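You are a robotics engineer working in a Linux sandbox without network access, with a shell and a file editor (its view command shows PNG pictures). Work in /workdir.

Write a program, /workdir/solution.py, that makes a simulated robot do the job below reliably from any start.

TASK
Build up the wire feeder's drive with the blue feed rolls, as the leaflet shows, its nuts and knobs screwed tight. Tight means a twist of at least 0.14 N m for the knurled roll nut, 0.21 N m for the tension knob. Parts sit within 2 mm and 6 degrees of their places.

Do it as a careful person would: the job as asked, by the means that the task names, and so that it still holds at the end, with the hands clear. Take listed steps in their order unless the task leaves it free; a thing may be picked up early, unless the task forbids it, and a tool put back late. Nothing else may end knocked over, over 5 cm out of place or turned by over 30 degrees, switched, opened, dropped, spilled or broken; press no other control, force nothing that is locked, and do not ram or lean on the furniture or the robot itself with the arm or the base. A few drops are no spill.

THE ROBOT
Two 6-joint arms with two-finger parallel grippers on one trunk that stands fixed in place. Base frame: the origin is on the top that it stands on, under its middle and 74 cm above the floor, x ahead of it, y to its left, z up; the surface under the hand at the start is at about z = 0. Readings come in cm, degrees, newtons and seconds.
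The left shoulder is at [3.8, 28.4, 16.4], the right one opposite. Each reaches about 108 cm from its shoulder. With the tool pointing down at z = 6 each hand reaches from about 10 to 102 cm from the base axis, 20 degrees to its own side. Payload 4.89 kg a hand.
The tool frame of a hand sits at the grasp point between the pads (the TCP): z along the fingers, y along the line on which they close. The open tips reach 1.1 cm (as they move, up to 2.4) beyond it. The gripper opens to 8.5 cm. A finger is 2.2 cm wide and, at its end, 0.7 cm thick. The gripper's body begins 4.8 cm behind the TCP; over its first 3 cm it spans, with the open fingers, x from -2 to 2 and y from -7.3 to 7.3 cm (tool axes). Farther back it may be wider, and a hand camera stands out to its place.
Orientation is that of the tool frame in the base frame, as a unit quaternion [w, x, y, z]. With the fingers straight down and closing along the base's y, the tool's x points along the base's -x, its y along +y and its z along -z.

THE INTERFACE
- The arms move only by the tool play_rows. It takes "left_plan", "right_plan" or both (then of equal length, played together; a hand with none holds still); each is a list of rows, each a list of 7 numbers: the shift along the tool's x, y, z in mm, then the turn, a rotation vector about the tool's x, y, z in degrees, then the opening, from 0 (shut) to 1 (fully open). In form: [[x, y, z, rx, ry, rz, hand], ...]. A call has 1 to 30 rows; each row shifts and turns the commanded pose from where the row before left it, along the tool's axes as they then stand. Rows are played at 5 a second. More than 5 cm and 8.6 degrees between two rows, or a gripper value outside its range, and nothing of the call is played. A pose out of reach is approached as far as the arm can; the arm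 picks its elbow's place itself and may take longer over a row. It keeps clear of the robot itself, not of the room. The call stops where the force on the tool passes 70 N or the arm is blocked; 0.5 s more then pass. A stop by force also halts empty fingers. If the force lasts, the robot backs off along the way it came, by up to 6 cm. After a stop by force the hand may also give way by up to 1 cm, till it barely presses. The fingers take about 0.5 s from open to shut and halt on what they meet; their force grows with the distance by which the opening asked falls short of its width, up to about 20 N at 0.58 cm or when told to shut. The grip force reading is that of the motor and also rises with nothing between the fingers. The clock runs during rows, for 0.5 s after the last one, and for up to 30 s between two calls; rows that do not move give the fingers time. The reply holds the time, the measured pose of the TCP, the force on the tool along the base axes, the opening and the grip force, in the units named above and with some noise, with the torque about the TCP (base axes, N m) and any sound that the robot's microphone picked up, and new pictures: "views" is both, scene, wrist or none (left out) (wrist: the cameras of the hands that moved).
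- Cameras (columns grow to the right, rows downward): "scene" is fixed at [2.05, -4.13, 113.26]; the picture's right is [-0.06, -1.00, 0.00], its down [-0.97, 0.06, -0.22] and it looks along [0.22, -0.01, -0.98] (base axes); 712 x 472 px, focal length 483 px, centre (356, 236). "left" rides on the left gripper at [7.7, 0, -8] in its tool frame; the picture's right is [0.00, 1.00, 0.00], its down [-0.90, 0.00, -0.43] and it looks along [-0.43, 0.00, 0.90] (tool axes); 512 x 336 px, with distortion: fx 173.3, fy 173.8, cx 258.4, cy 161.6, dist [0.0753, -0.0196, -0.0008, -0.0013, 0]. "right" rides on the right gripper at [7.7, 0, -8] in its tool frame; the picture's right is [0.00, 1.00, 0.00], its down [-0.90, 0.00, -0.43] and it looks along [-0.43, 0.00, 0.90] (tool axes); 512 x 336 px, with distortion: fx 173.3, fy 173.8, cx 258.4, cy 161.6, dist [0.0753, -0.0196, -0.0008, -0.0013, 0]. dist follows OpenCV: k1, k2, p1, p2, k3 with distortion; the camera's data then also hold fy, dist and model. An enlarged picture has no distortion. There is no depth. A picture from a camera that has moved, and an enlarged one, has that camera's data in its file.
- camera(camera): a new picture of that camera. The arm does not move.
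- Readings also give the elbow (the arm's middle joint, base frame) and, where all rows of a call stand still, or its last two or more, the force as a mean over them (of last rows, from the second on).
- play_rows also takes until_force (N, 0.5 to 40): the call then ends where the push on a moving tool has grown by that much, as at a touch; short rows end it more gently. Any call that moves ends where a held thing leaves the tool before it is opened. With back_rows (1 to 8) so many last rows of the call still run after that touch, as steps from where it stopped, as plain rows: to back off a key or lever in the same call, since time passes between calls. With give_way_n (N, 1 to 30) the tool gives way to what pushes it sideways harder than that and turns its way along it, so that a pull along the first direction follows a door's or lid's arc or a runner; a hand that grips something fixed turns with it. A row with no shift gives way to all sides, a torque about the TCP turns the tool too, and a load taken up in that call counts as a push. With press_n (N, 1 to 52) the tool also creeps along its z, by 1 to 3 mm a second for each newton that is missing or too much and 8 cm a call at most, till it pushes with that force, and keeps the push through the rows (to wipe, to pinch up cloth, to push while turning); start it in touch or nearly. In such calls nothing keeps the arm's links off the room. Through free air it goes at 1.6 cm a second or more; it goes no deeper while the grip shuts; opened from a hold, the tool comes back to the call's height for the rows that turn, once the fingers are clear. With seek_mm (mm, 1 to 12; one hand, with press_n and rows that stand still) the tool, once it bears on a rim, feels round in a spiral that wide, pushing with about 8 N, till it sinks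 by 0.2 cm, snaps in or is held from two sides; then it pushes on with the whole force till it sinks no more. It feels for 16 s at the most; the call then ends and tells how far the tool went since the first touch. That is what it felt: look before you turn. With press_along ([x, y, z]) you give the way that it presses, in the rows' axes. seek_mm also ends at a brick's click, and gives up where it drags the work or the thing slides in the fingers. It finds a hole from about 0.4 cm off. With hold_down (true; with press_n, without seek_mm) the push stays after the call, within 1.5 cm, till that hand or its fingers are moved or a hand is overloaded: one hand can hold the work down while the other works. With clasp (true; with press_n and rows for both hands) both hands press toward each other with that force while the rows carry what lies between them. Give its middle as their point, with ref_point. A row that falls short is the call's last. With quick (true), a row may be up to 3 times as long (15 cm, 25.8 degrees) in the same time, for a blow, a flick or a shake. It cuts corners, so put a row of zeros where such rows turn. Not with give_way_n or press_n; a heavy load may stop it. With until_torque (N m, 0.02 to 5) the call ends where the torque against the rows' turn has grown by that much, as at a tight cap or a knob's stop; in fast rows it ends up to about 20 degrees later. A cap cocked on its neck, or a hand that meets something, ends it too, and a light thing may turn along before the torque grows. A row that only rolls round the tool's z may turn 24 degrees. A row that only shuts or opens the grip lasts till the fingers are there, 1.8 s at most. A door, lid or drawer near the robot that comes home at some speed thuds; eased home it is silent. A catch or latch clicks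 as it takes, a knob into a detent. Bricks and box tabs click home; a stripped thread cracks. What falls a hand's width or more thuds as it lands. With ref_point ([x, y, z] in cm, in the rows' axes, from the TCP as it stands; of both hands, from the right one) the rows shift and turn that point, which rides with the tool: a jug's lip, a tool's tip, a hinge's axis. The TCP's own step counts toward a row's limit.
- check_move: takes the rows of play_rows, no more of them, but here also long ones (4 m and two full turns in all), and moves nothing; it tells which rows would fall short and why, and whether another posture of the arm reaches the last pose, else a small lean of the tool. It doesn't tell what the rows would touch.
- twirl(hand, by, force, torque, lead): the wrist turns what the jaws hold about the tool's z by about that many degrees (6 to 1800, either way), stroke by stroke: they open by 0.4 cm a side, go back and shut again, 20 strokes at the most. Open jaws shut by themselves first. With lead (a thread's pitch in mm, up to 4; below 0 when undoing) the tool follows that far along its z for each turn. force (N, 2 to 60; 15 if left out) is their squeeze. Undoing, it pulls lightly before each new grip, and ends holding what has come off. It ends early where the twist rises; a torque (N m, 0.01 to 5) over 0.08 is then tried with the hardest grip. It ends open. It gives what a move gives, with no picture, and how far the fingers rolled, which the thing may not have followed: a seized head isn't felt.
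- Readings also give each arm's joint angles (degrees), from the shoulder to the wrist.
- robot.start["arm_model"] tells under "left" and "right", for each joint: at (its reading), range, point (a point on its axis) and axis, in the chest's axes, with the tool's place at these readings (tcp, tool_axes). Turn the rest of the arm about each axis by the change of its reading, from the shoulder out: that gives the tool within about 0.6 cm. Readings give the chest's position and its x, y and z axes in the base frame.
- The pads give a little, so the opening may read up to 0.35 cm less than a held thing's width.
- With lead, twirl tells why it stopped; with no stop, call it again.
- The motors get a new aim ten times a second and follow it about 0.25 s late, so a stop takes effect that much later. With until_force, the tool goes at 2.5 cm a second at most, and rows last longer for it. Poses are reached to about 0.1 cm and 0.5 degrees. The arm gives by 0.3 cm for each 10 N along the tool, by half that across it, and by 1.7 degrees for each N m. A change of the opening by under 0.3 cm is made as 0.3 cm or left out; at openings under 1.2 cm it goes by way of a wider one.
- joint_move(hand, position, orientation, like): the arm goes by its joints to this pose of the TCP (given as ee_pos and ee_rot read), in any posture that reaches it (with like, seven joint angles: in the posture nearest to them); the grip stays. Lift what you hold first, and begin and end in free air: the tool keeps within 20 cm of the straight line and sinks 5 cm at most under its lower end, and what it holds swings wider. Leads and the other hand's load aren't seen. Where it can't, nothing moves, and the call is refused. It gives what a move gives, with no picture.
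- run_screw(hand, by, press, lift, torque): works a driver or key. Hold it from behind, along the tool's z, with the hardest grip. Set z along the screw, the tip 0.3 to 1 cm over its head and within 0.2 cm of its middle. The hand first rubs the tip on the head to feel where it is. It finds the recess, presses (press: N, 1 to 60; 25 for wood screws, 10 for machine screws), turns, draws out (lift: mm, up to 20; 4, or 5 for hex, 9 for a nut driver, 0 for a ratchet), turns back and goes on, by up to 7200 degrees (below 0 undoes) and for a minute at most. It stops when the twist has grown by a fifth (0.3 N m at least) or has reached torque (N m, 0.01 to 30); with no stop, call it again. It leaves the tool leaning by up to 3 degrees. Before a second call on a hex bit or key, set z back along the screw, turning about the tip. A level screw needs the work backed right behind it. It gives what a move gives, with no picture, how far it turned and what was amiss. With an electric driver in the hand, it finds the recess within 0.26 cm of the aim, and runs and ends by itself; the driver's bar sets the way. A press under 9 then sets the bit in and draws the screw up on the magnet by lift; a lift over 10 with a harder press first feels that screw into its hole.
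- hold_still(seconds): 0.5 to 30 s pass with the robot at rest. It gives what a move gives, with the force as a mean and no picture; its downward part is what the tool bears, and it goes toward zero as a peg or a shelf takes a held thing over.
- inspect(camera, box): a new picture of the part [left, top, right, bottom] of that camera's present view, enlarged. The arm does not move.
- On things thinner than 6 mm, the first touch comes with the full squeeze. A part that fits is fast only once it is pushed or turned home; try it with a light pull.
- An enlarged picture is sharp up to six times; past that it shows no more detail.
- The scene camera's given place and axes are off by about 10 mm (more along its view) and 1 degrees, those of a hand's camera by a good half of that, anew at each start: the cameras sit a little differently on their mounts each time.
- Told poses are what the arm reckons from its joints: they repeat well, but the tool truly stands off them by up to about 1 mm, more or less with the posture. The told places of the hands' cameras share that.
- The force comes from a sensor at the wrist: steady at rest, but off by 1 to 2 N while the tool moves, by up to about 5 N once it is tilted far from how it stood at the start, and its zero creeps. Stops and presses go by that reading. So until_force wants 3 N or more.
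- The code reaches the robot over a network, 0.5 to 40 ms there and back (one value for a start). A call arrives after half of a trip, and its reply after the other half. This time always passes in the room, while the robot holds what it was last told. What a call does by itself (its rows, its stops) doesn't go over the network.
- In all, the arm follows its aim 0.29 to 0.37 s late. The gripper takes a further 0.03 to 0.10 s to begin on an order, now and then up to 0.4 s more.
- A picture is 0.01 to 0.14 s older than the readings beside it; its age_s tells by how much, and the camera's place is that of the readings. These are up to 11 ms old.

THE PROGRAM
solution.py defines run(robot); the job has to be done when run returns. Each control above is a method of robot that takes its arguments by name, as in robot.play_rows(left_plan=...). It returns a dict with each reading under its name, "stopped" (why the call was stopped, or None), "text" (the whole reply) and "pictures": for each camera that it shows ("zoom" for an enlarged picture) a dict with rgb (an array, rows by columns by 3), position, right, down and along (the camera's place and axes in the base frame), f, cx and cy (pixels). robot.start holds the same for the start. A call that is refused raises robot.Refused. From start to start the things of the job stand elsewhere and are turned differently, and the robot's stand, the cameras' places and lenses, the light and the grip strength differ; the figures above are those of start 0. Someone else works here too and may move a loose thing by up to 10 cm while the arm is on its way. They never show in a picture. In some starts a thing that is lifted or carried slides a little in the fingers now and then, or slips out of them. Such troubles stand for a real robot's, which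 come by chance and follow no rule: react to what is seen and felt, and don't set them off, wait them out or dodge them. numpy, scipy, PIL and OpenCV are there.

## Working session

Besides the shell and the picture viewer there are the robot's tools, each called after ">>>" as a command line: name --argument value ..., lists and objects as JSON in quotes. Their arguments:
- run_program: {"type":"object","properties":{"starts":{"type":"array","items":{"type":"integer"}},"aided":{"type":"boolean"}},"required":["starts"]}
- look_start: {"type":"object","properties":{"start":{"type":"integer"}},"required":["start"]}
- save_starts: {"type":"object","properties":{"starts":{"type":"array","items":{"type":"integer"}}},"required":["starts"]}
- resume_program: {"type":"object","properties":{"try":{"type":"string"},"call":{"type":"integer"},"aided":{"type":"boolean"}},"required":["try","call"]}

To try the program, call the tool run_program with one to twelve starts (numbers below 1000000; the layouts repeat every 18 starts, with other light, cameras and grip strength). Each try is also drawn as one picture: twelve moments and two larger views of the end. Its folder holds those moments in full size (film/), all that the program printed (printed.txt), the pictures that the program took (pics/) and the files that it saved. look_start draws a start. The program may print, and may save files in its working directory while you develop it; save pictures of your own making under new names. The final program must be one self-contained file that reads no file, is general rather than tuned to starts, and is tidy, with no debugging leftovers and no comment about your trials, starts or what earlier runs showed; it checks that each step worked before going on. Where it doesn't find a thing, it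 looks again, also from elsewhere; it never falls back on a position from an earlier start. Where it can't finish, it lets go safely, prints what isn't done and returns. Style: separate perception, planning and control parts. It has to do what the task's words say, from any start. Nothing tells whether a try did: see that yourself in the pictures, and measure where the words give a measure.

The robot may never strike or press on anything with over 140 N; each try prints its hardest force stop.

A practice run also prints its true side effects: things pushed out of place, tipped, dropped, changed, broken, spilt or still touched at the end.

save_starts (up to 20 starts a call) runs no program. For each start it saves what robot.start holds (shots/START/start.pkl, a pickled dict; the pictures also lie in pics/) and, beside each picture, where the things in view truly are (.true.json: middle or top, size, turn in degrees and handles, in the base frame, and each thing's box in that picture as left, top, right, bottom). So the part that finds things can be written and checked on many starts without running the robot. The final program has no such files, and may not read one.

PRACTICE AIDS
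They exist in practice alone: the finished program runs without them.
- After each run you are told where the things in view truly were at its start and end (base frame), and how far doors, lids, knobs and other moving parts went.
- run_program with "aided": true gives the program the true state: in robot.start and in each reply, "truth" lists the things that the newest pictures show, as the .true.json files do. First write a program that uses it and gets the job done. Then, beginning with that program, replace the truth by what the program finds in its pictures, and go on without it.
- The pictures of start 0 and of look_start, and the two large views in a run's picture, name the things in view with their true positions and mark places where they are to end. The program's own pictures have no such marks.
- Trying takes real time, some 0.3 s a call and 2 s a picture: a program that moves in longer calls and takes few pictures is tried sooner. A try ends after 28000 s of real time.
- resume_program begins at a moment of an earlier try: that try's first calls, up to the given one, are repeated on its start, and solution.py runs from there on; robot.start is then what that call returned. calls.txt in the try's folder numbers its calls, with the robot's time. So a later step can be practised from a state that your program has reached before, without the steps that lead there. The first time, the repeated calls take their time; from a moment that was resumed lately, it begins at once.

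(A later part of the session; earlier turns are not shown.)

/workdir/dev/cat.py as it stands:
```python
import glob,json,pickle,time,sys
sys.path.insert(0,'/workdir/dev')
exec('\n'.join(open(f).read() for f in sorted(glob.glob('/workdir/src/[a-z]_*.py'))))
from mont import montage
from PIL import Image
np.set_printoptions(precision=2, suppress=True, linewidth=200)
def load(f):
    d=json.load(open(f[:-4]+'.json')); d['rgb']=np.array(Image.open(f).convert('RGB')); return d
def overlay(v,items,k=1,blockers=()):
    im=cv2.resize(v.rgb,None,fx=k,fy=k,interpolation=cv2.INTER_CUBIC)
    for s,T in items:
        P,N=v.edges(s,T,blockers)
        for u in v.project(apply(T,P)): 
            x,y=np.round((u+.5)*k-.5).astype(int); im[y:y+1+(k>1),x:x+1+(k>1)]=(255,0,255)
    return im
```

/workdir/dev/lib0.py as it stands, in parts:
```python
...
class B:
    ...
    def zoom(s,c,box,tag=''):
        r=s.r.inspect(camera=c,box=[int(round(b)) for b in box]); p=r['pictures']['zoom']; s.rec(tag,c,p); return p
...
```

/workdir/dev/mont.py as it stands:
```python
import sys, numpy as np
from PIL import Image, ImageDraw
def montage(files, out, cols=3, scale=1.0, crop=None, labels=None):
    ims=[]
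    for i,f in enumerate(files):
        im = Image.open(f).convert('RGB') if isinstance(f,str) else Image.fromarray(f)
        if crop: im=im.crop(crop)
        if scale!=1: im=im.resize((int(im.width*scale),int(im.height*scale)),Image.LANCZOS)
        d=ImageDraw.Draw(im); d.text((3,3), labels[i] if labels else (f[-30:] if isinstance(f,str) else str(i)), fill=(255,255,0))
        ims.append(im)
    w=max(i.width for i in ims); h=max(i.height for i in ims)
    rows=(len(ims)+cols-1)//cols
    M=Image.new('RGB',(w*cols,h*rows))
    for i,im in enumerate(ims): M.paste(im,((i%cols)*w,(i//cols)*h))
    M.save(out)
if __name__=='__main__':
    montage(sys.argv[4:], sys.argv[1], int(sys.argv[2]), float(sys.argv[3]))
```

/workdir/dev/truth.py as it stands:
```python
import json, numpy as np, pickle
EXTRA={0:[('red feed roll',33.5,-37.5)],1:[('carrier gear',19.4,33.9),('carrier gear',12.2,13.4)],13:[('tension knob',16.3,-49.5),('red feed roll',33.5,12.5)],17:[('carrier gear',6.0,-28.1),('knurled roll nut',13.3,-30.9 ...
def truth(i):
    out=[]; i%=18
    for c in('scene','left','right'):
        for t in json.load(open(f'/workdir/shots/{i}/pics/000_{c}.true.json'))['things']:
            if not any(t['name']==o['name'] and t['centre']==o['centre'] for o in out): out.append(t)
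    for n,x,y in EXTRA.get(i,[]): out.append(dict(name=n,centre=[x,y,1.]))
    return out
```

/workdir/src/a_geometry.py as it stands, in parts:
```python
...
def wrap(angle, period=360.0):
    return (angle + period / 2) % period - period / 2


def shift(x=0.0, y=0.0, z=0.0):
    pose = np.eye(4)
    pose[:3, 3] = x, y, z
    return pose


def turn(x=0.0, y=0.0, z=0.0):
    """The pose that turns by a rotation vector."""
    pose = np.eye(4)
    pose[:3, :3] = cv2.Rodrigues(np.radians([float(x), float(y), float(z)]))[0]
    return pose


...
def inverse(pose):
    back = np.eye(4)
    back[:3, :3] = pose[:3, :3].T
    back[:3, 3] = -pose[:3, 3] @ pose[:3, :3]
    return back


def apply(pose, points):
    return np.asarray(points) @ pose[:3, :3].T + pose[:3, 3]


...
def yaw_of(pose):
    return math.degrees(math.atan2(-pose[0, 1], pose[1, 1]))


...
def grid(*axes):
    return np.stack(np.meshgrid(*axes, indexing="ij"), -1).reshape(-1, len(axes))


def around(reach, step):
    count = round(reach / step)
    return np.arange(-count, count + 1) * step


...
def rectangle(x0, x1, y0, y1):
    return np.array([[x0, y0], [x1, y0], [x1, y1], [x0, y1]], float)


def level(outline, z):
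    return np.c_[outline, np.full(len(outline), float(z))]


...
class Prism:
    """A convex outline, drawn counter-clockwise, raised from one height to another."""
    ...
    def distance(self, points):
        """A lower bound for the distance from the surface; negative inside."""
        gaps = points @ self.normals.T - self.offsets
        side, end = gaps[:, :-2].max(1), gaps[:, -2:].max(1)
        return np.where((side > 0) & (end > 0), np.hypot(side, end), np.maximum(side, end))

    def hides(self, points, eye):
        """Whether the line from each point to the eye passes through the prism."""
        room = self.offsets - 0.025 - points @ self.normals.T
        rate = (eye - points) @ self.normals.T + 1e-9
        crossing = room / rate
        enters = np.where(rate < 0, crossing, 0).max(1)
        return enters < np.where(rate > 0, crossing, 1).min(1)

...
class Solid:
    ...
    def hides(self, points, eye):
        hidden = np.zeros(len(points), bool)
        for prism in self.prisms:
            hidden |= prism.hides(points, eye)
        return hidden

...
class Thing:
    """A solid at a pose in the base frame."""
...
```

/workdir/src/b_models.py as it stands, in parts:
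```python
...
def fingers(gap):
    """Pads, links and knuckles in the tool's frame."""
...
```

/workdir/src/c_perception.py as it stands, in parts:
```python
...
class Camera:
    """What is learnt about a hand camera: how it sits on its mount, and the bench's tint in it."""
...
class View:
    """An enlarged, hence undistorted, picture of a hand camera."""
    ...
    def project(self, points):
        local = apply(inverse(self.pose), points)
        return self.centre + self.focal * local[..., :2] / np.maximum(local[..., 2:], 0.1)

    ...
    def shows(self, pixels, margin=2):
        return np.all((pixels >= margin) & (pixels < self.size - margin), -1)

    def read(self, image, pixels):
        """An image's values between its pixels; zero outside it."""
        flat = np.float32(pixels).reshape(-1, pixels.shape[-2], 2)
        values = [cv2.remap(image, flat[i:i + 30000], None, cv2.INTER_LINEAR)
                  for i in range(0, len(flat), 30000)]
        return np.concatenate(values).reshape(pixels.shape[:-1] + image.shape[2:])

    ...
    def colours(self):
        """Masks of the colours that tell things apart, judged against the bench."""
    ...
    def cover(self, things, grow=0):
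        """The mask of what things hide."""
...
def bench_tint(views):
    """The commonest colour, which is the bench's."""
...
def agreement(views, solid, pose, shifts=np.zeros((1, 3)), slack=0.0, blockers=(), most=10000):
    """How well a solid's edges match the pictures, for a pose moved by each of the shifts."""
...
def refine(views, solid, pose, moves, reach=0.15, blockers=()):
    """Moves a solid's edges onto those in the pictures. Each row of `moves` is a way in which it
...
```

View /workdir/out/a.png

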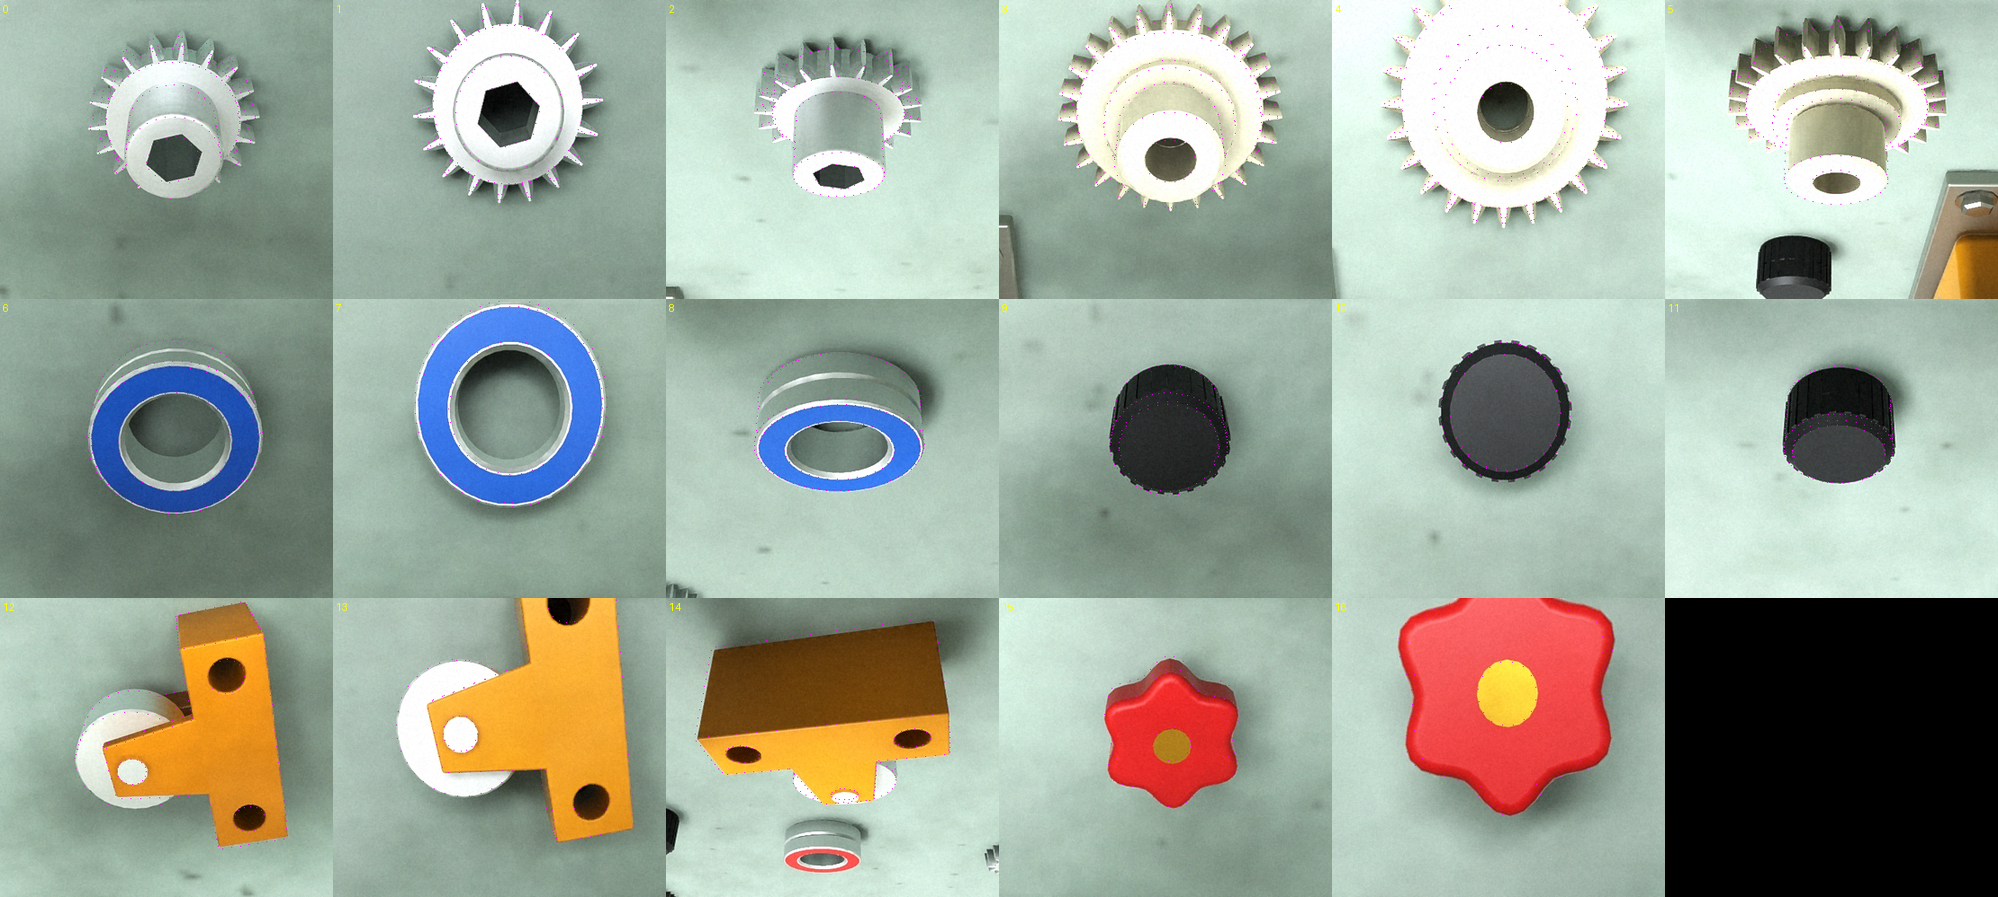

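View /workdir/out/b.png

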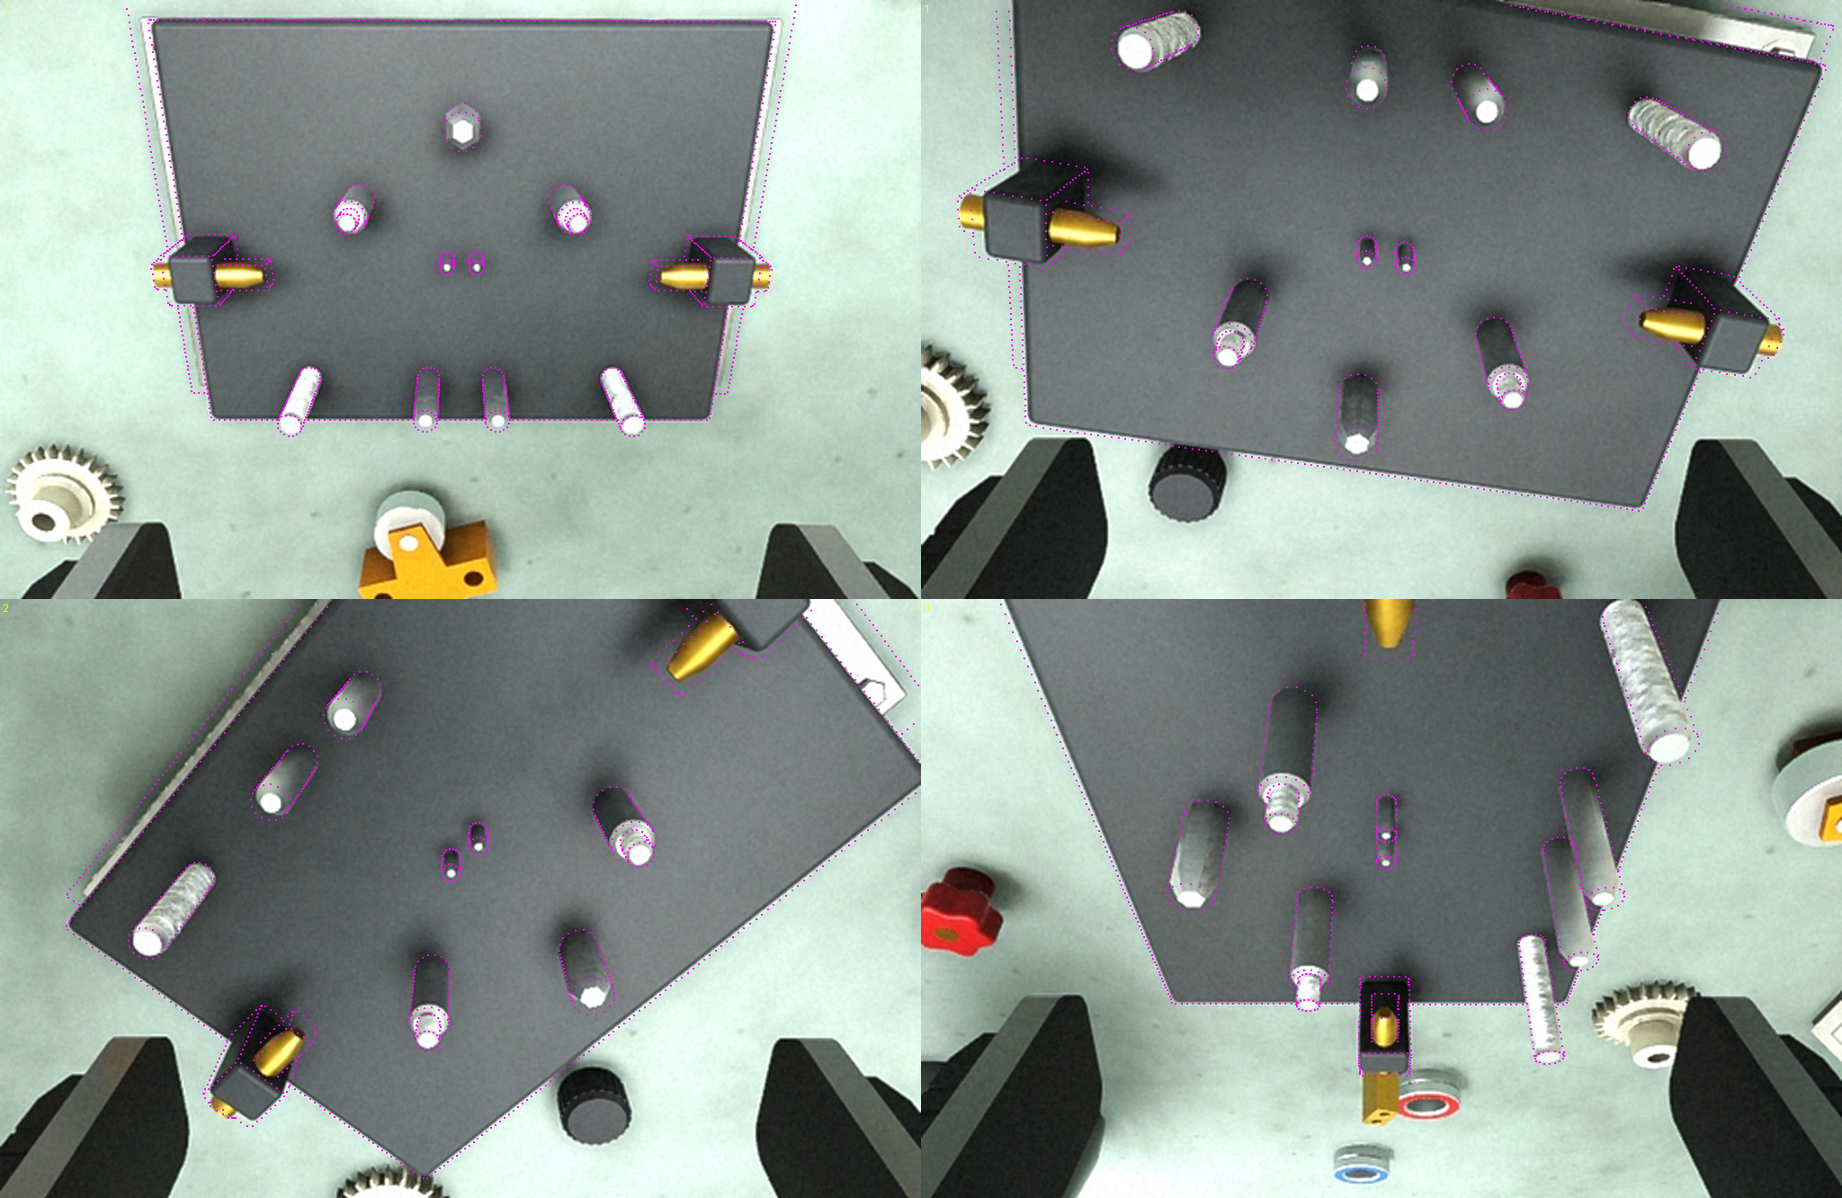

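```bash
cd /workdir; cat dev/lib1.py dev/lib2.py dev/ba2.py dev/e7.py
```

```text
import math
import numpy as np, pickle, time
import cv2
from scipy.spatial.transform import Rotation
np.set_printoptions(precision=2, suppress=True, linewidth=200)
UP=np.array([0,0,1.])
def turn(v): return Rotation.from_rotvec(v,degrees=True).as_matrix()
def rotvec(R): return Rotation.from_matrix(R).as_rotvec(degrees=True)
def rz(a): return turn([0,0,a])
def unit(v): return v/np.linalg.norm(v)
def wrap(a,period=360.): return (a+period/2)%period-period/2
DOWN=np.diag([-1.,1,-1])
def tool(yaw,lean=0): return rz(yaw)@DOWN@turn([0,lean,0])
class Arm:
    def __init__(s,model,chest):
        P=np.array(model['point'])+chest; A=np.array(model['axis']); tcp=np.array(model['tcp'])+chest
        s.base=P[0]; s.side=np.sign(s.base[1])
        n=unit(P[1]-P[0]); s.sh=(P[1]-P[0])@n
        z=np.array(model['tool_axes'])[:,2]
        flat=lambda v: np.linalg.norm(v-(v@n)*n)
        s.upper=flat(P[3]-P[1]); s.fore=flat(P[4]-P[3]); s.tl=(tcp-P[5])@z; w=tcp-s.tl*z
        s.off=(w-P[0])@n; s.wl=flat(w-P[5])
    def solve(s,p,R):
        z=R[:,2]; w=p-s.tl*z; d=w-s.base; r=math.hypot(d[0],d[1])
        if r<s.off+1: return None
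        head=math.degrees(math.atan2(d[1],d[0])+s.side*math.asin(s.off/r))
        f=rz(head)[:,0]; n=-s.side*rz(head)[:,1]
        u=unit(np.cross(z,rz(head)[:,1]))
        roll=math.degrees(math.atan2(-z@np.cross(u,-R[:,0]),u@-R[:,0]))
        return head,roll
def yaw_of(R): return math.degrees(math.atan2(-R[0,1],R[1,1]))
class Bot:
    def __init__(s,robot):
        s.r=robot; s.last=robot.start
        s.arm={h:Arm(robot.start['arm_model'][h],np.array(robot.start['chest position'])) for h in('left','right')}
        s.op={'left':1.,'right':1.}
    def pose(s,h):
        q=s.last[h+'_ee_rot']; return np.array(s.last[h+'_ee_pos'],float),Rotation.from_quat([*q[1:],q[0]]).as_matrix()
    def wound(s,h,p,R):
        y=yaw_of(R); k=s.arm[h].solve(p,R)
        if k is None: return y
        return k[0]+k[1]+wrap(y-k[0]-k[1])
    def rows(s,h,way,step=4.5,rstep=8.,op=None):
        p,R=s.pose(h); out=[]
        if op is None: op=s.op[h]
        for p1,R1 in way:
            p1=np.array(p1,float); y0,y1=s.wound(h,p,R),s.wound(h,p1,R1)
            T0=rz(-y0)@R; dT=rotvec(T0.T@rz(-y1)@R1); p0=p
            n=max(1,math.ceil(max(np.linalg.norm(p1-p0)/step,(abs(y1-y0)+np.linalg.norm(dT))/rstep)))
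            for t in np.arange(1,n+1)/n:
                q=p0+t*(p1-p0); S=rz(y0+t*(y1-y0))@T0@turn(t*dT)
                out.append([float(x) for x in (*(R.T@(q-p)*10),*rotvec(R.T@S),op)]); p,R=q,S
        return out
    def play(s,h,rows,**kw):
        for i in range(0,len(rows),30):
            s.last=s.r.play_rows(**{h+'_plan':rows[i:i+30]},**kw); s.op[h]=rows[i:i+30][-1][6]
            if s.last['stopped']: print('STOP',s.last['stopped']); break
        return s.last
    def go(s,h,*way,op=None,step=4.5,still=0,**kw):
        rows=s.rows(h,way,op=op,step=step); return s.play(h,rows+[[0]*6+[rows[-1][6]]]*still,**kw)
    def check(s,h,*way): return s.r.check_move(**{h+'_plan':s.rows(h,way,step=25,rstep=60)})['text']
    def parkpose(s,h,head,r=38,z=36):
        a=s.arm[h]; H=rz(head*a.side); return a.base*[1,1,0]+H@[r,-a.side*a.off,z],tool(head*a.side)
    def park(s,h,head,**kw):
        a=s.arm[h]; p,R=s.pose(h); h0=a.solve(p,R)[0]*a.side
        n=max(1,int(abs(head-h0)/20))
        return s.go(h,(np.r_[p[:2],max(p[2],36)],R),*[s.parkpose(h,x,**kw) for x in np.linspace(h0,head,n+1)[1:]])
    def st(s,h,tag=''):
        l=s.last; p,R=s.pose(h)
        print(tag,'t',l['time_s'],p,'yaw %.1f'%yaw_of(R),'z',R[:,2],'F',l[h+'_contact_force'],'M',l[h+'_moment'],'gap',l[h+'_finger_gap'],l[h+'_gripper_force'],l['stopped'])
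    def extra(s):
        print('   >>',' | '.join(x for x in s.last['text'].split('\n') if not x.startswith(('left_','right_','chest','time_s'))))
    def cam(s,c): return s.r.camera(camera=c)['pictures'][c]
    def zoom_at(s,h,X,k=6):
        p,R=s.pose(h); c=p+R@np.array([7.7,0,-8]); A=np.array([[0,1,0],[-.9025,0,-.4305],[-.4305,0,.9025]])@R.T
        v=A@(np.array(X)-c); u=258.4+173.3*v[0]/v[2]; w=161.6+173.8*v[1]/v[2]
        hw,hh=256/k,168/k
        u=np.clip(u,hw,512-hw); w=np.clip(w,hh,336-hh)
        return s.r.inspect(camera=h,box=[int(round(b)) for b in [u-hw,w-hh,u+hw,w+hh]])['pictures']['zoom']
class Hand:
    def __init__(s,b,name):
        s.b=b; s.h=name; s.arm=b.arm[name]; s.aim=s.pose(); s.op=1.
    def pose(s): return s.b.pose(s.h)
    def get(s,k): return s.b.last[s.h+'_'+k]
    def send(s,rows,trust=.5,**kw):
        for i in range(0,len(rows),30):
            part=[[float(x) for x in r] for r in rows[i:i+30]]
            s.b.last=s.b.r.play_rows(**{s.h+'_plan':part},**kw); s.op=part[-1][6]
            p,R=s.aim
            for r in part: p=p+R@r[:3]/10; R=R@turn(r[3:6])
            q,S=s.pose(); k=1 if s.b.last['stopped'] or 'press_n' in kw or 'give_way_n' in kw else trust
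            s.aim=p+k*(q-p),turn(k*rotvec(S@R.T))@R
            if s.b.last['stopped']: return False
        return True
    def rows(s,way,step=4.5,rstep=8.,op=None):
        p,R=s.aim; out=[]
        if op is None: op=s.op
        for p1,R1 in way:
            p1=np.array(p1,float); y0,y1=s.b.wound(s.h,p,R),s.b.wound(s.h,p1,R1)
            T0=rz(-y0)@R; dT=rotvec(T0.T@rz(-y1)@R1); p0=p
            n=max(1,math.ceil(max(np.linalg.norm(p1-p0)/step,(abs(y1-y0)+np.linalg.norm(dT))/rstep)))
            for t in np.arange(1,n+1)/n:
                q=p0+t*(p1-p0); S=rz(y0+t*(y1-y0))@T0@turn(t*dT)
                out.append([*(R.T@(q-p)*10),*rotvec(R.T@S),op]); p,R=q,S
        return out
    def go(s,*way,op=None,step=4.5,**kw): return s.send(s.rows(way,op=op,step=step),**kw)
    def grip(s,gap): return s.send([[0]*6+[gap/8.52]],trust=0)
    def still(s,n,**kw): return s.send([[0]*6+[s.op]]*n,**kw)
    def st(s,tag=''):
        p,R=s.pose(); l=s.b.last
        print('%-9s'%tag,'%.0f'%l['time_s'],p,'%.1f'%yaw_of(R),'F',s.get('contact_force'),'M',s.get('moment'),'g',s.get('finger_gap'),(l['stopped'] or '')[:110])
    def extra(s):
        t=' | '.join(x for x in s.b.last['text'].split('\n') if not x.startswith(('left_','right_','chest','time_s','left joints','right joints','stopped in')))
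        if t: print('   >>',t)
def ext(gap):
    c=gap/11.43-.0854; return 1.1+5.715*(math.sqrt(1-c*c)-.7536)
PL=np.array([29.0,-10.066,0]); PY=0.17
def W(x,y,z): return PL+rz(PY)@np.array([x,y,z])
def pick(H,xy,tip,yaw,w):
    z=tip+ext(w); R=tool(yaw); p,S=H.aim
    H.go(([*p[:2],18],S),([*xy,18],R),op=(w+1.4)/8.52); 
    for dz in (3,1,0,0):
        H.go(([*xy,z+dz],R)); e=H.pose()[0]-[*xy,z+dz]
        if np.linalg.norm(e)>.25: H.st('off'); H.extra(); print(H.b.check(H.h,([*xy,z],R))[:300])
    H.grip(0); q=H.pose()[0]
    ok=H.go(([*xy,z+2],R),step=.7) and H.go(([*xy,z+10],R),step=3)
    return q-[*xy,0]
def hover(H,t,yaw):
    R=tool(yaw); p,S=H.aim
    H.go(([*p[:2],t[2]+3],S),(t+[0,0,3],R),step=3); H.go((t+[0,0,1],R)); H.go((t,R)); print('   err',(H.pose()[0]-t)*10)
    H.b.zoom_at(H.h,H.pose()[0]+[0,0,-2],4)
def lower(H,depth,f=8,st=.4):
    p,R=H.aim
    ok=H.go((p-[0,0,depth],R),step=.2,until_force=f,trust=0); H.st(' down')
def leave(H,w,at):
    H.grip(w+.7); p,R=H.aim; H.go((p+[0,0,7],R),step=2); H.b.zoom_at(H.h,at,4)

def seat(H,o,depth,n=12):
    lower(H,depth); print('foot',H.pose()[0][2]-o[2]); H.still(4,press_n=n); H.st('press'); H.extra(); print('foot',H.pose()[0][2]-o[2])
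import sys; sys.path.insert(0,'dev')
from lib0 import *
from mont import montage
from scipy.optimize import least_squares
LOG=pickle.load(open('runs/005_start0/log.pkl','rb'))
L=[x for x in LOG if x['tag']=='plate']
names=['hex','postR','postL','dowR','dowL','studR','pivR','pivL','studL']
M=np.array([[-2.466,0,7.4],[0,-3.4,8.2],[0,3.4,8.2],[2,-.5,5.9],[2,.5,5.9],[6.5,-5.6,8.6],[6.5,-1.2,8.3],[6.5,1.2,8.3],[6.5,5.6,8.6]])
rad=np.array([.3,.2,.2,.1,.1,.25,.2,.2,.25])
X0=M@Rz(-0.23).T+[28.94,-10.01,0]
def proj(pic,X,cal,pose):
    A=np.array([pic['right'],pic['down'],pic['along']]); c=pic['position']+pose[1]@cal[:3]
    v=(X-c)@(Rot.from_rotvec(cal[3:6]).as_matrix()@A).T
    return np.stack([pic['cx']+pic['f']*v[...,0]/v[...,2],pic['cy']+pic['f']*v[...,1]/v[...,2]],-1)
from scipy.ndimage import map_coordinates, gaussian_filter
def find(i,X,r,cal,R):
    pic=L[i]['pic']; g=pic['rgb'].astype(float).mean(2)
    a=np.linspace(0,2*np.pi,24,endpoint=False); c=np.c_[np.cos(a),np.sin(a),0*a]
    u0=proj(pic,X,cal,L[i]['pose']); 
    if not(10<u0[0]<502 and 10<u0[1]<326): return None
    ri=proj(pic,X+c*r*.7,cal,L[i]['pose']); ro=proj(pic,X+c*r*1.4,cal,L[i]['pose'])
    d=np.stack(np.meshgrid(np.arange(-R,R+.01,.25),np.arange(-R,R+.01,.25)),-1).reshape(-1,1,2)
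    f=lambda p: map_coordinates(g,[(p+d)[...,1],(p+d)[...,0]],order=1)
    s=np.sqrt(np.clip(f(ri)-f(ro),0,None)).mean(1); k=s.argmax()
    return (u0+d[k,0]) if s[k]>3 else None
if __name__=='__main__':
  cal=np.zeros(6); X=X0.copy()
  for it,R in enumerate([16,8,4]):
    O=[]
    for i in range(len(L)):
        for j in range(9):
            if it==0 and j in(3,4): continue
            u=find(i,X[j],rad[j],cal,R)
            if u is not None: O.append((i,j,*u))
    def res(x):
        cal=x[:6]; X=x[6:].reshape(-1,3)
        r=[ (proj(L[i]['pic'],X[j],cal,L[i]['pose'])-[u,v]) for i,j,u,v in O]
        return np.r_[np.ravel(r),cal[:3]/0.5*0.3,cal[3:]/0.01*0.3,((X-X.mean(0))-(X0-X0.mean(0))).ravel()*.3]
    s=least_squares(res,np.r_[cal,X.ravel()],loss='cauchy',f_scale=[3,1,.5][it]); cal=s.x[:6]; X=s.x[6:].reshape(-1,3)
    print(len(O),'med',np.median(np.abs(s.fun[:2*len(O)])),cal[:3],np.degrees(cal[3:6]))
  e=s.fun[:2*len(O)].reshape(-1,2)
  for i in range(len(L)): print(i,np.median(e[[o[0]==i for o in O]],0),np.abs(e[[o[0]==i for o in O]]).max())
  o=(X[1]+X[2])/2; ey=X[8]-X[5]; ey[2]=0; ey/=np.linalg.norm(ey); ex=np.cross(ey,[0,0,1]); print(o,ey)
  for n,x in zip(names,X): print(n, '%.3f %.3f %.3f'%((x-o)@ex,(x-o)@ey,x[2]))
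  pickle.dump((cal,X),open('out/cal_left0.pkl','wb'))
def run(robot):
    b=Bot(robot); b.park('right',150); H=Hand(b,'left'); G=Hand(b,'right'); log=[]
    c=np.array([34.1,29.8,0])+rz(11)@[0,1.7,0]
    d=rz(135)@[-1,0,0]; P=np.array([42,4,24.])
    for n,xy,tip,yaw,w in (('pinion',(44.5,15.1),1.3,-15,2),('gear',(20.3,5.6),1.5,1,2.28),('roll',(52,28.6),.3,0,3.9),('nut',(25.3,19.9),.6,0,2.6),('arm',(c+rz(11)@[2.65,0,0])[:2],1,11,2),('knob',(15.1,-18.9),1.3,-85,2.9),('guide',(30.9,-32.5),2.6,-113,1.2)):
        o=pick(H,xy,tip,yaw,w); H.go((P,tool(60)),(P,tool(135)),(P,tool(135,90)))
        if H.get('finger_gap')>.5:
            b.park('right',20,z=42); G=Hand(b,'right'); X=P+d*o[2]
            for k,dz in((-7.7,14),(6,8),(10,1)):
                G.go((X+d*k+[0,0,dz+1],tool(135))); log.append(dict(tag=n,pic=b.zoom_at('right',X-d,5),hand=H.pose(),o=o))
            G.go((X+d*8+[0,0,18],tool(135))); b.park('right',150,z=42)
        else: print(n,'LOST')
        H.go((P,tool(135)),(P,tool(60)),([*xy,16],tool(yaw)),([*xy,o[2]+.1],tool(yaw))); H.grip(w+1); H.go(([*xy,16],tool(yaw)))
    pickle.dump(log,open('log.pkl','wb'))
```

```bash
cd /workdir; ls runs/008_start4 runs/008_start4/pics | head -40; cat dev/mont.py; python3 -c "
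import sys; sys.path.insert(0,'dev')
from cat import *
ims=[load(f)['rgb'] for s in (4,13) for f in sorted(glob.glob(f'runs/008_start{s}/pics/*zoom.png'))]
montage(ims,'out/a.png',5,.75)
from truth import truth
for t in truth(4):
    if 'leaf' in t['name'] or 'feeder' in t['name'] or 'plate' in t['name']: print(t)
print([t['name'] for t in truth(4)])
"
```

```text
runs/008_start4:
calls.txt
film
film.png
pics
printed.txt
solution.py

runs/008_start4/pics:
000_left.json
000_left.png
000_right.json
000_right.png
000_scene.json
000_scene.png
006_zoom.json
006_zoom.png
008_zoom.json
008_zoom.png
010_zoom.json
010_zoom.png
013_zoom.json
013_zoom.png
016_zoom.json
016_zoom.png
025_zoom.json
025_zoom.png
027_zoom.json
027_zoom.png
030_zoom.json
030_zoom.png
032_zoom.json
032_zoom.png
035_zoom.json
035_zoom.png
import sys, numpy as np
from PIL import Image, ImageDraw
def montage(files, out, cols=3, scale=1.0, crop=None, labels=None):
    ims=[]
    for i,f in enumerate(files):
        im = Image.open(f).convert('RGB') if isinstance(f,str) else Image.fromarray(f)
        if crop: im=im.crop(crop)
        if scale!=1: im=im.resize((int(im.width*scale),int(im.height*scale)),Image.LANCZOS)
        d=ImageDraw.Draw(im); d.text((3,3), labels[i] if labels else (f[-30:] if isinstance(f,str) else str(i)), fill=(255,255,0))
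        ims.append(im)
    w=max(i.width for i in ims); h=max(i.height for i in ims)
    rows=(len(ims)+cols-1)//cols
    M=Image.new('RGB',(w*cols,h*rows))
    for i,im in enumerate(ims): M.paste(im,((i%cols)*w,(i//cols)*h))
    M.save(out)
if __name__=='__main__':
    montage(sys.argv[4:], sys.argv[1], int(sys.argv[2]), float(sys.argv[3]))
{'name': 'feeder leaflet', 'centre': [54.0, 2.4, 13.3], 'size': [42.0, 19.3, 26.5], 'yaw': -96.0, 'tilt': 0, 'foot_top_z': [0.0, 26.5], 'box': [219, 50, 403, 179]}
['drive pinion', 'brass wire guide', 'carrier gear', 'blue feed roll', 'pressure arm', 'carrier gear', 'blue feed roll', 'pressure arm', 'knurled roll nut', 'tension knob', 'knurled roll nut', 'tension knob', 'feeder leaflet', 'red feed roll', 'red feed roll']
```

View /workdir/out/a.png

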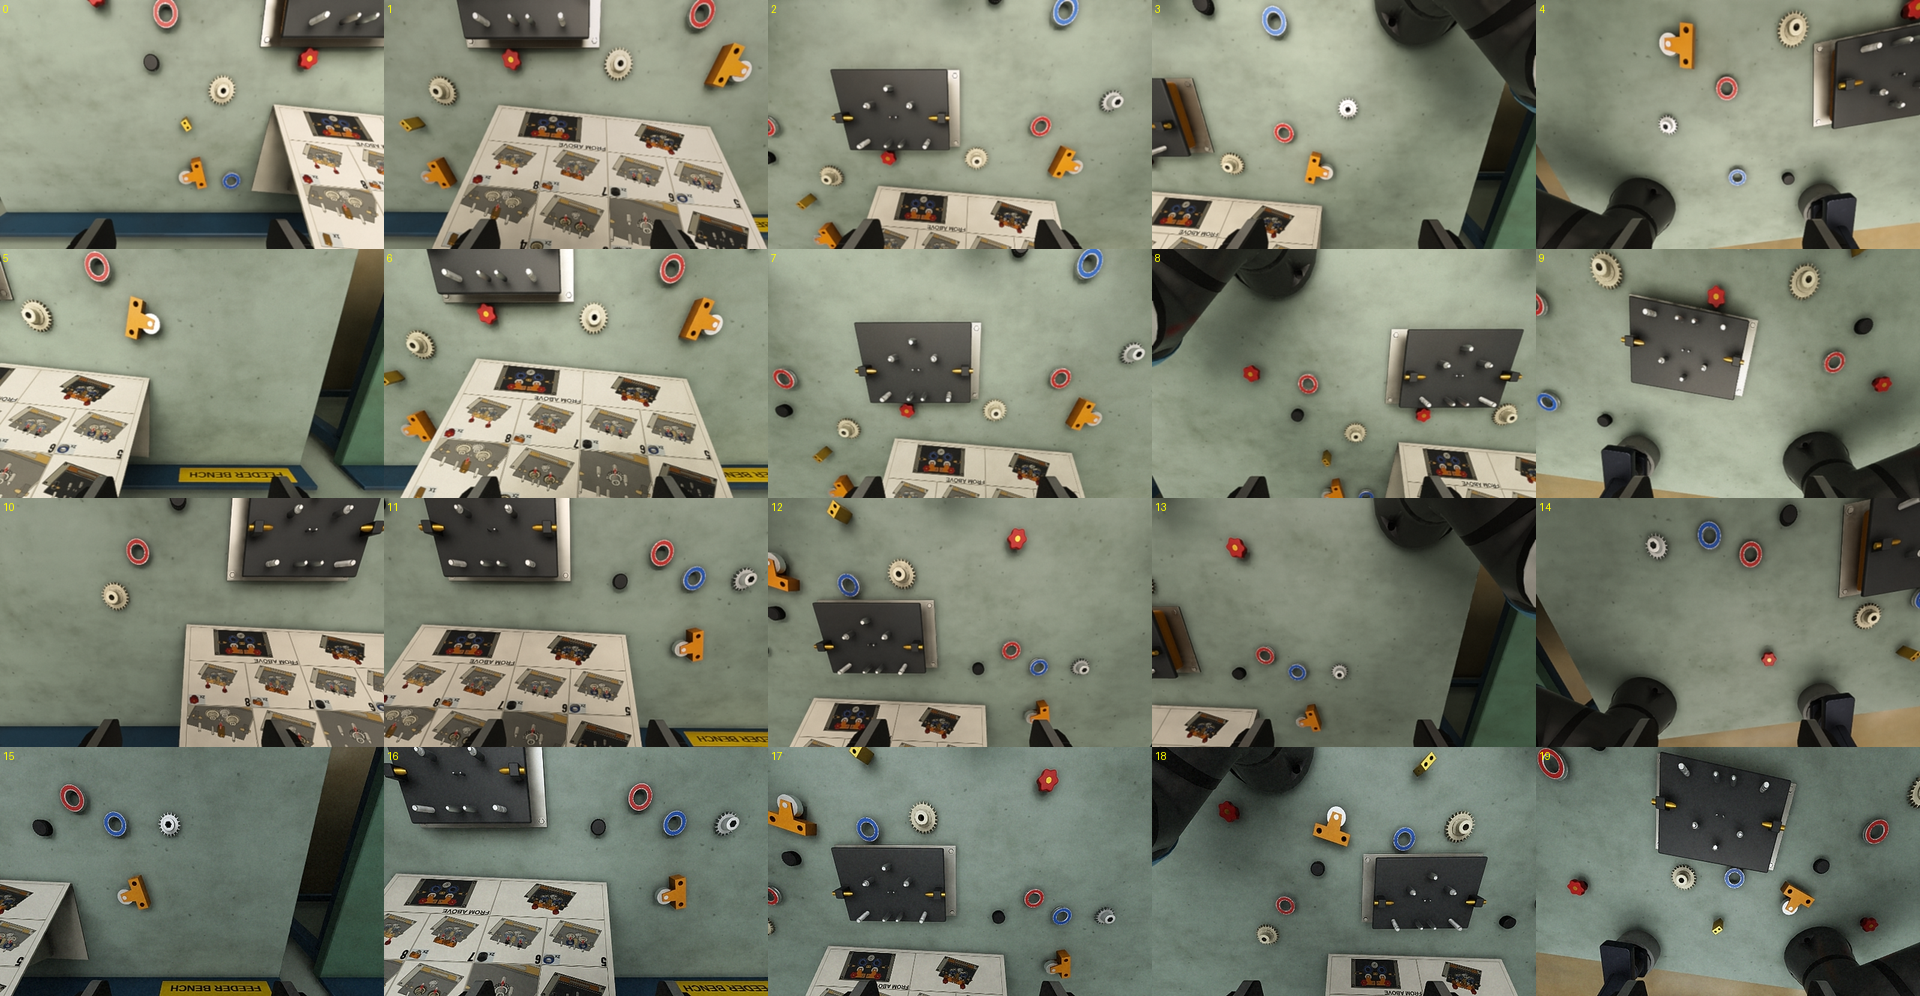

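View /workdir/shots/13/pics/000_scene.png

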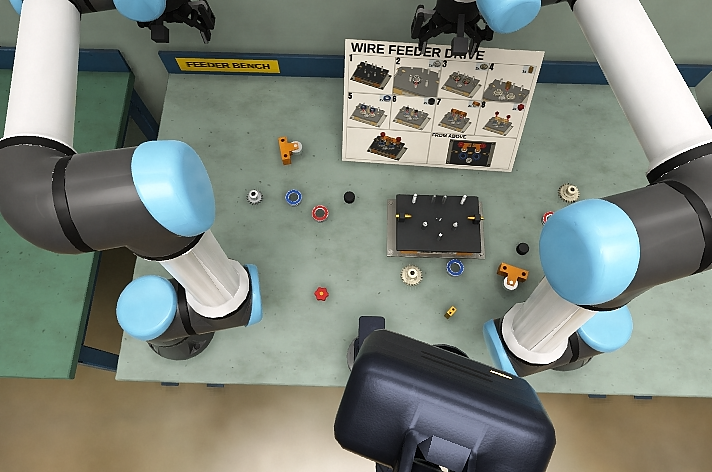

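```bash
cd /workdir; cat > src/d_finding.py <<'EOF'


# ---- finding the base and the leaflet ----

PLAN_STEP = 0.5
PLAN_X, PLAN_Y = np.arange(-20, 90, PLAN_STEP), np.arange(-80, 80, PLAN_STEP)


def plan_of(views, z, colour):
    """The share of the pictures that show a colour at each spot of a level; 0.5 where none shows."""
    cells = level(grid(PLAN_X, PLAN_Y), z).reshape(len(PLAN_X), -1, 3)
    total, count = 0.005, 0.01
    for view in views:
        pixels, free = view.project(cells), ~view.cover(view.blockers, 3)
        total = total + view.read(np.float32(view.colours[colour] & free), pixels)
        count = count + view.read(np.float32(free), pixels)
    return total / count


def find_patch(plan, outline, yaws, rim):
    """Where an outline is highest in a plan against a rim around it: the contrast and the pose."""
    offsets = around(np.abs(outline).max() * 1.2 + rim, PLAN_STEP)
    cells, best = level(grid(offsets, offsets), 0), (-1.0, None)
    for yaw in yaws:
        outside = Prism(outline, -99, 99).distance(apply(turn(z=-yaw), cells))
        inner, outer = (outside < 0) & (outside > -2 * rim), (outside > 0) & (outside < rim)
        kernel = (inner / inner.sum() - outer / outer.sum()).reshape(len(offsets), -1)
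        contrast = cv2.filter2D(plan, -1, np.float32(kernel))
        i, j = np.unravel_index(contrast.argmax(), contrast.shape)
        if contrast[i, j] > best[0]:
            best = contrast[i, j], shift(PLAN_X[i], PLAN_Y[j]) @ turn(z=yaw)
    return best


def find_base(views):
    """The base's rough pose, by its dark deck and the pins on it."""
    contrast, pose = find_patch(plan_of(views, DECK, "dark"), DECK_OUTLINE, range(-90, 90, 3), 2.0)
    middle = shift(*DECK_OUTLINE.mean(0))
    poses = [refine(views, BASE, refine(views, BASE, pose @ middle @ turn(z=yaw) @ inverse(middle),
                                        FLAT, 0.9), FLAT, 0.4) for yaw in (0, 180)]
    pose = max(poses, key=lambda p: agreement(views, BASE, p, slack=0.15)[0])
    return Thing(BASE, pose) if contrast > 0.5 else None


def find_leaflet(views):
    """The leaflet, by the patch of bench that it hides."""
    outline = rectangle(-TENT_DEPTH, TENT_DEPTH, -TENT_WIDTH, TENT_WIDTH)
    contrast, pose = find_patch(plan_of(views, 0, "pale"), outline, range(-90, 90, 2), 4.0)
    pose = pose @ TENT_UPRIGHT
    for reach in (3.0, 1.5):
        pose = refine(views, TENT, pose, FLAT * [3, 3, 1, 1, 1, 0.3], reach)
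    return Thing(TENT, pose) if contrast > 0.3 else None
EOF
cat >> dev/cat.py <<'EOF'
def toolof(v):
    C=np.eye(4); C[:3,:3]=CAMERA_AXES.T; C[:3,3]=CAMERA_PLACE
    return v.told@inverse(C)
def survey(s):
    V=[]
    for half in (0,1):
        cam=Camera(); W=[View(load(f),cam) for f in sorted(glob.glob(f'runs/008_start{s}/pics/*zoom.png'))[5*half:5*half+5]]
        cam.tint=bench_tint(W); V+=W
    for v in V: v.blockers=[Thing(fingers(FULL_GAP),toolof(v))]
    return V
from truth import truth
EOF
cat > dev/t2.py <<'EOF'
from cat import *
ims=[]
for s in (0,1,3,4,8,9,13,16,17):
    V=survey(s); t=time.time(); b=find_base(V); t1=time.time(); l=find_leaflet(V); L=[x for x in truth(s) if 'leaf' in x['name']][0]
    print(s,b.pose[:2,3],'%.1f'%yaw_of(b.pose),'%.1f %.1f'%(t1-t,time.time()-t1),l and (l.pose[:2,3]-L['centre'][:2],wrap(math.degrees(math.atan2(l.pose[1,0],l.pose[0,0]))-L['yaw']-90,180)))
    ims.append(np.uint8(255*np.dstack([plan_of(V,0,'pale'),plan_of(V,0,'bench'),plan_of(V,5,'dark')]))[::-1,::-1].copy())
montage(ims,'out/a.png',3,2)
EOF
python3 dev/t2.py
```

```text
0 [ 29.39 -10.04] -0.2 3.0 0.5 (array([-78.67,  28.49]), 88.28474887016046)
1 [32.19 11.16] -179.5 2.9 0.5 (array([-75.43, -36.67]), 88.83339436037494)
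3 [28.9  -9.94] -0.4 3.0 0.5 (array([-75.03,  31.46]), -88.45775029490667)
4 [ 24.33 -10.13] 0.2 3.0 0.5 (array([-75.17, -15.1 ]), 5.701967953916821)
8 [23.92 -0.08] 0.8 3.0 0.5 (array([-76.93,  10.68]), 3.8074682386790215)Traceback (most recent call last):
  File "/workdir/dev/t2.py", line 5, in <module>
    print(s,b.pose[:2,3],'%.1f'%yaw_of(b.pose),'%.1f %.1f'%(t1-t,time.time()-t1),l and (l.pose[:2,3]-L['centre'][:2],wrap(math.degrees(math.atan2(l.pose[1,0],l.pose[0,0]))-L['yaw']-90,180)))
            ^^^^^^
AttributeError: 'NoneType' object has no attribute 'pose'
```

View /workdir/out/a.png

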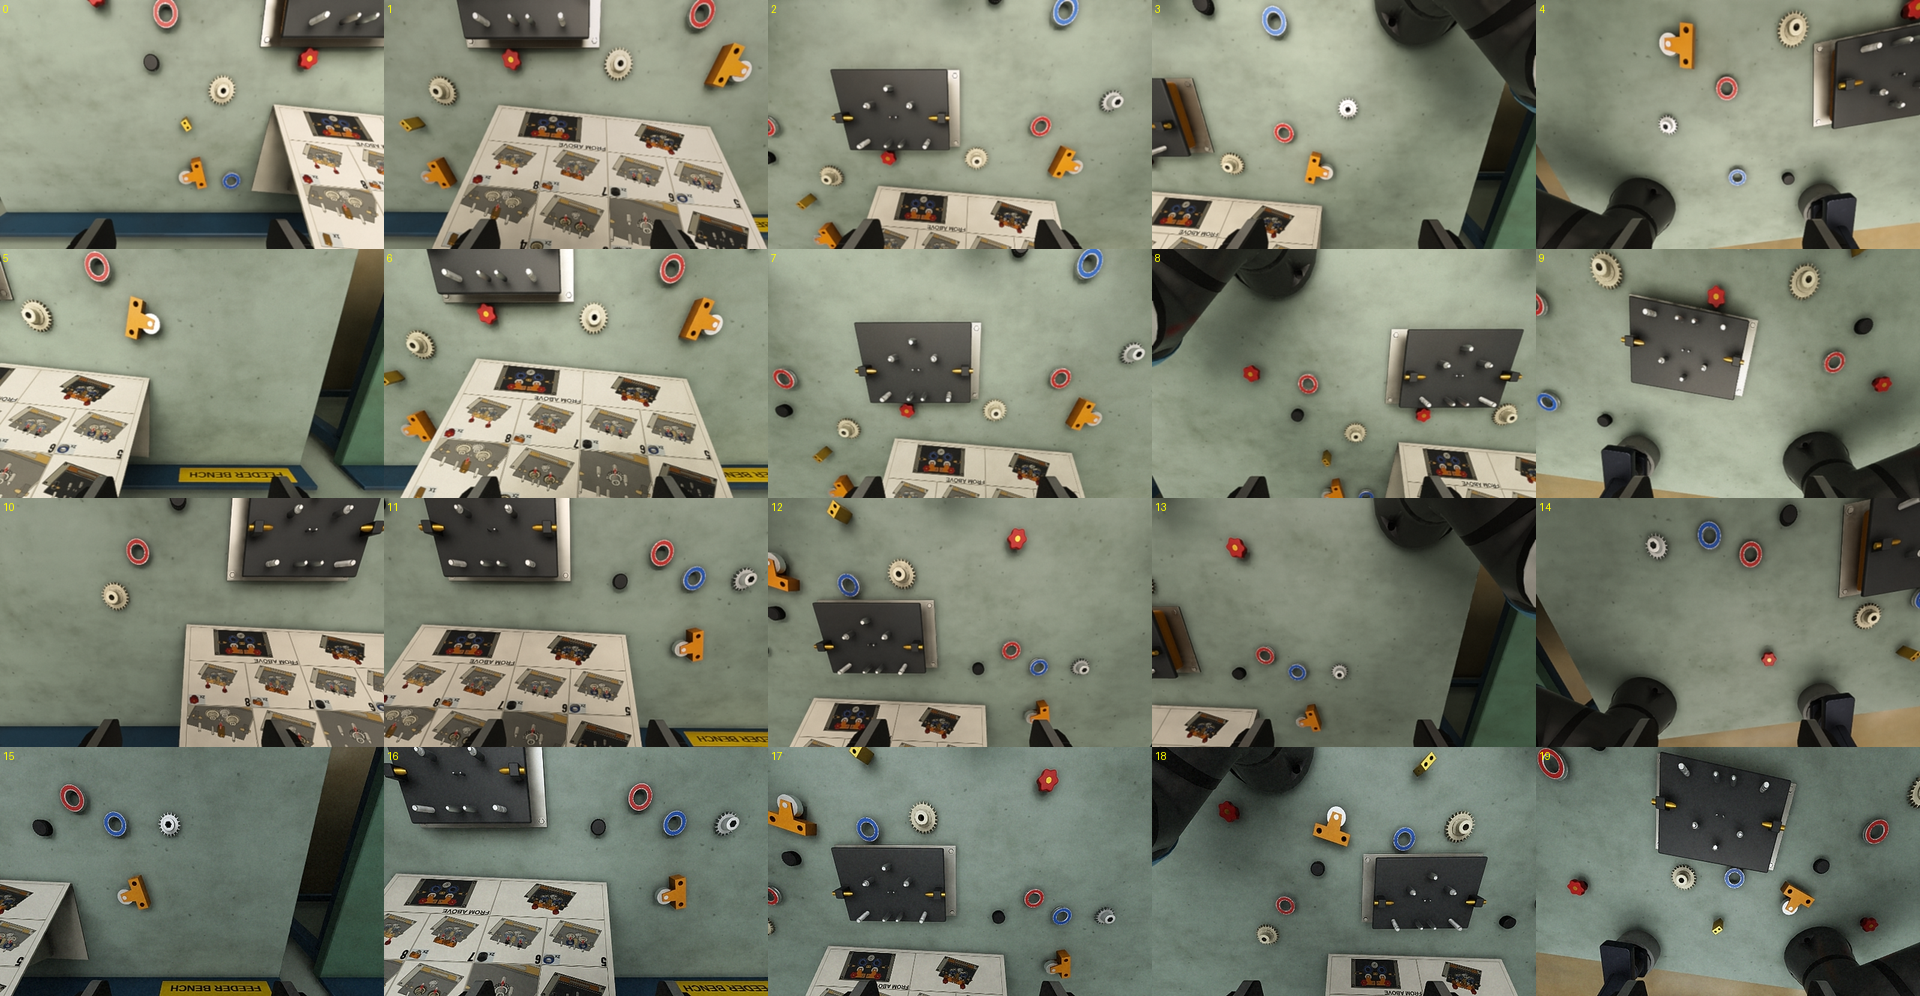

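```bash
cd /workdir; cat > dev/t2b.py <<'EOF'
from cat import *
ims=[]
for s in (0,1,3,4,8,9,13,16,17):
    V=survey(s)
    ims.append(np.uint8(255*np.dstack([plan_of(V,0,'pale'),plan_of(V,0,'bench'),plan_of(V,5,'dark')]))[::-1,::-1].copy())
montage(ims,'out/a.png',3,1.5)
EOF
python3 dev/t2b.py
```

```text
(no output)
```

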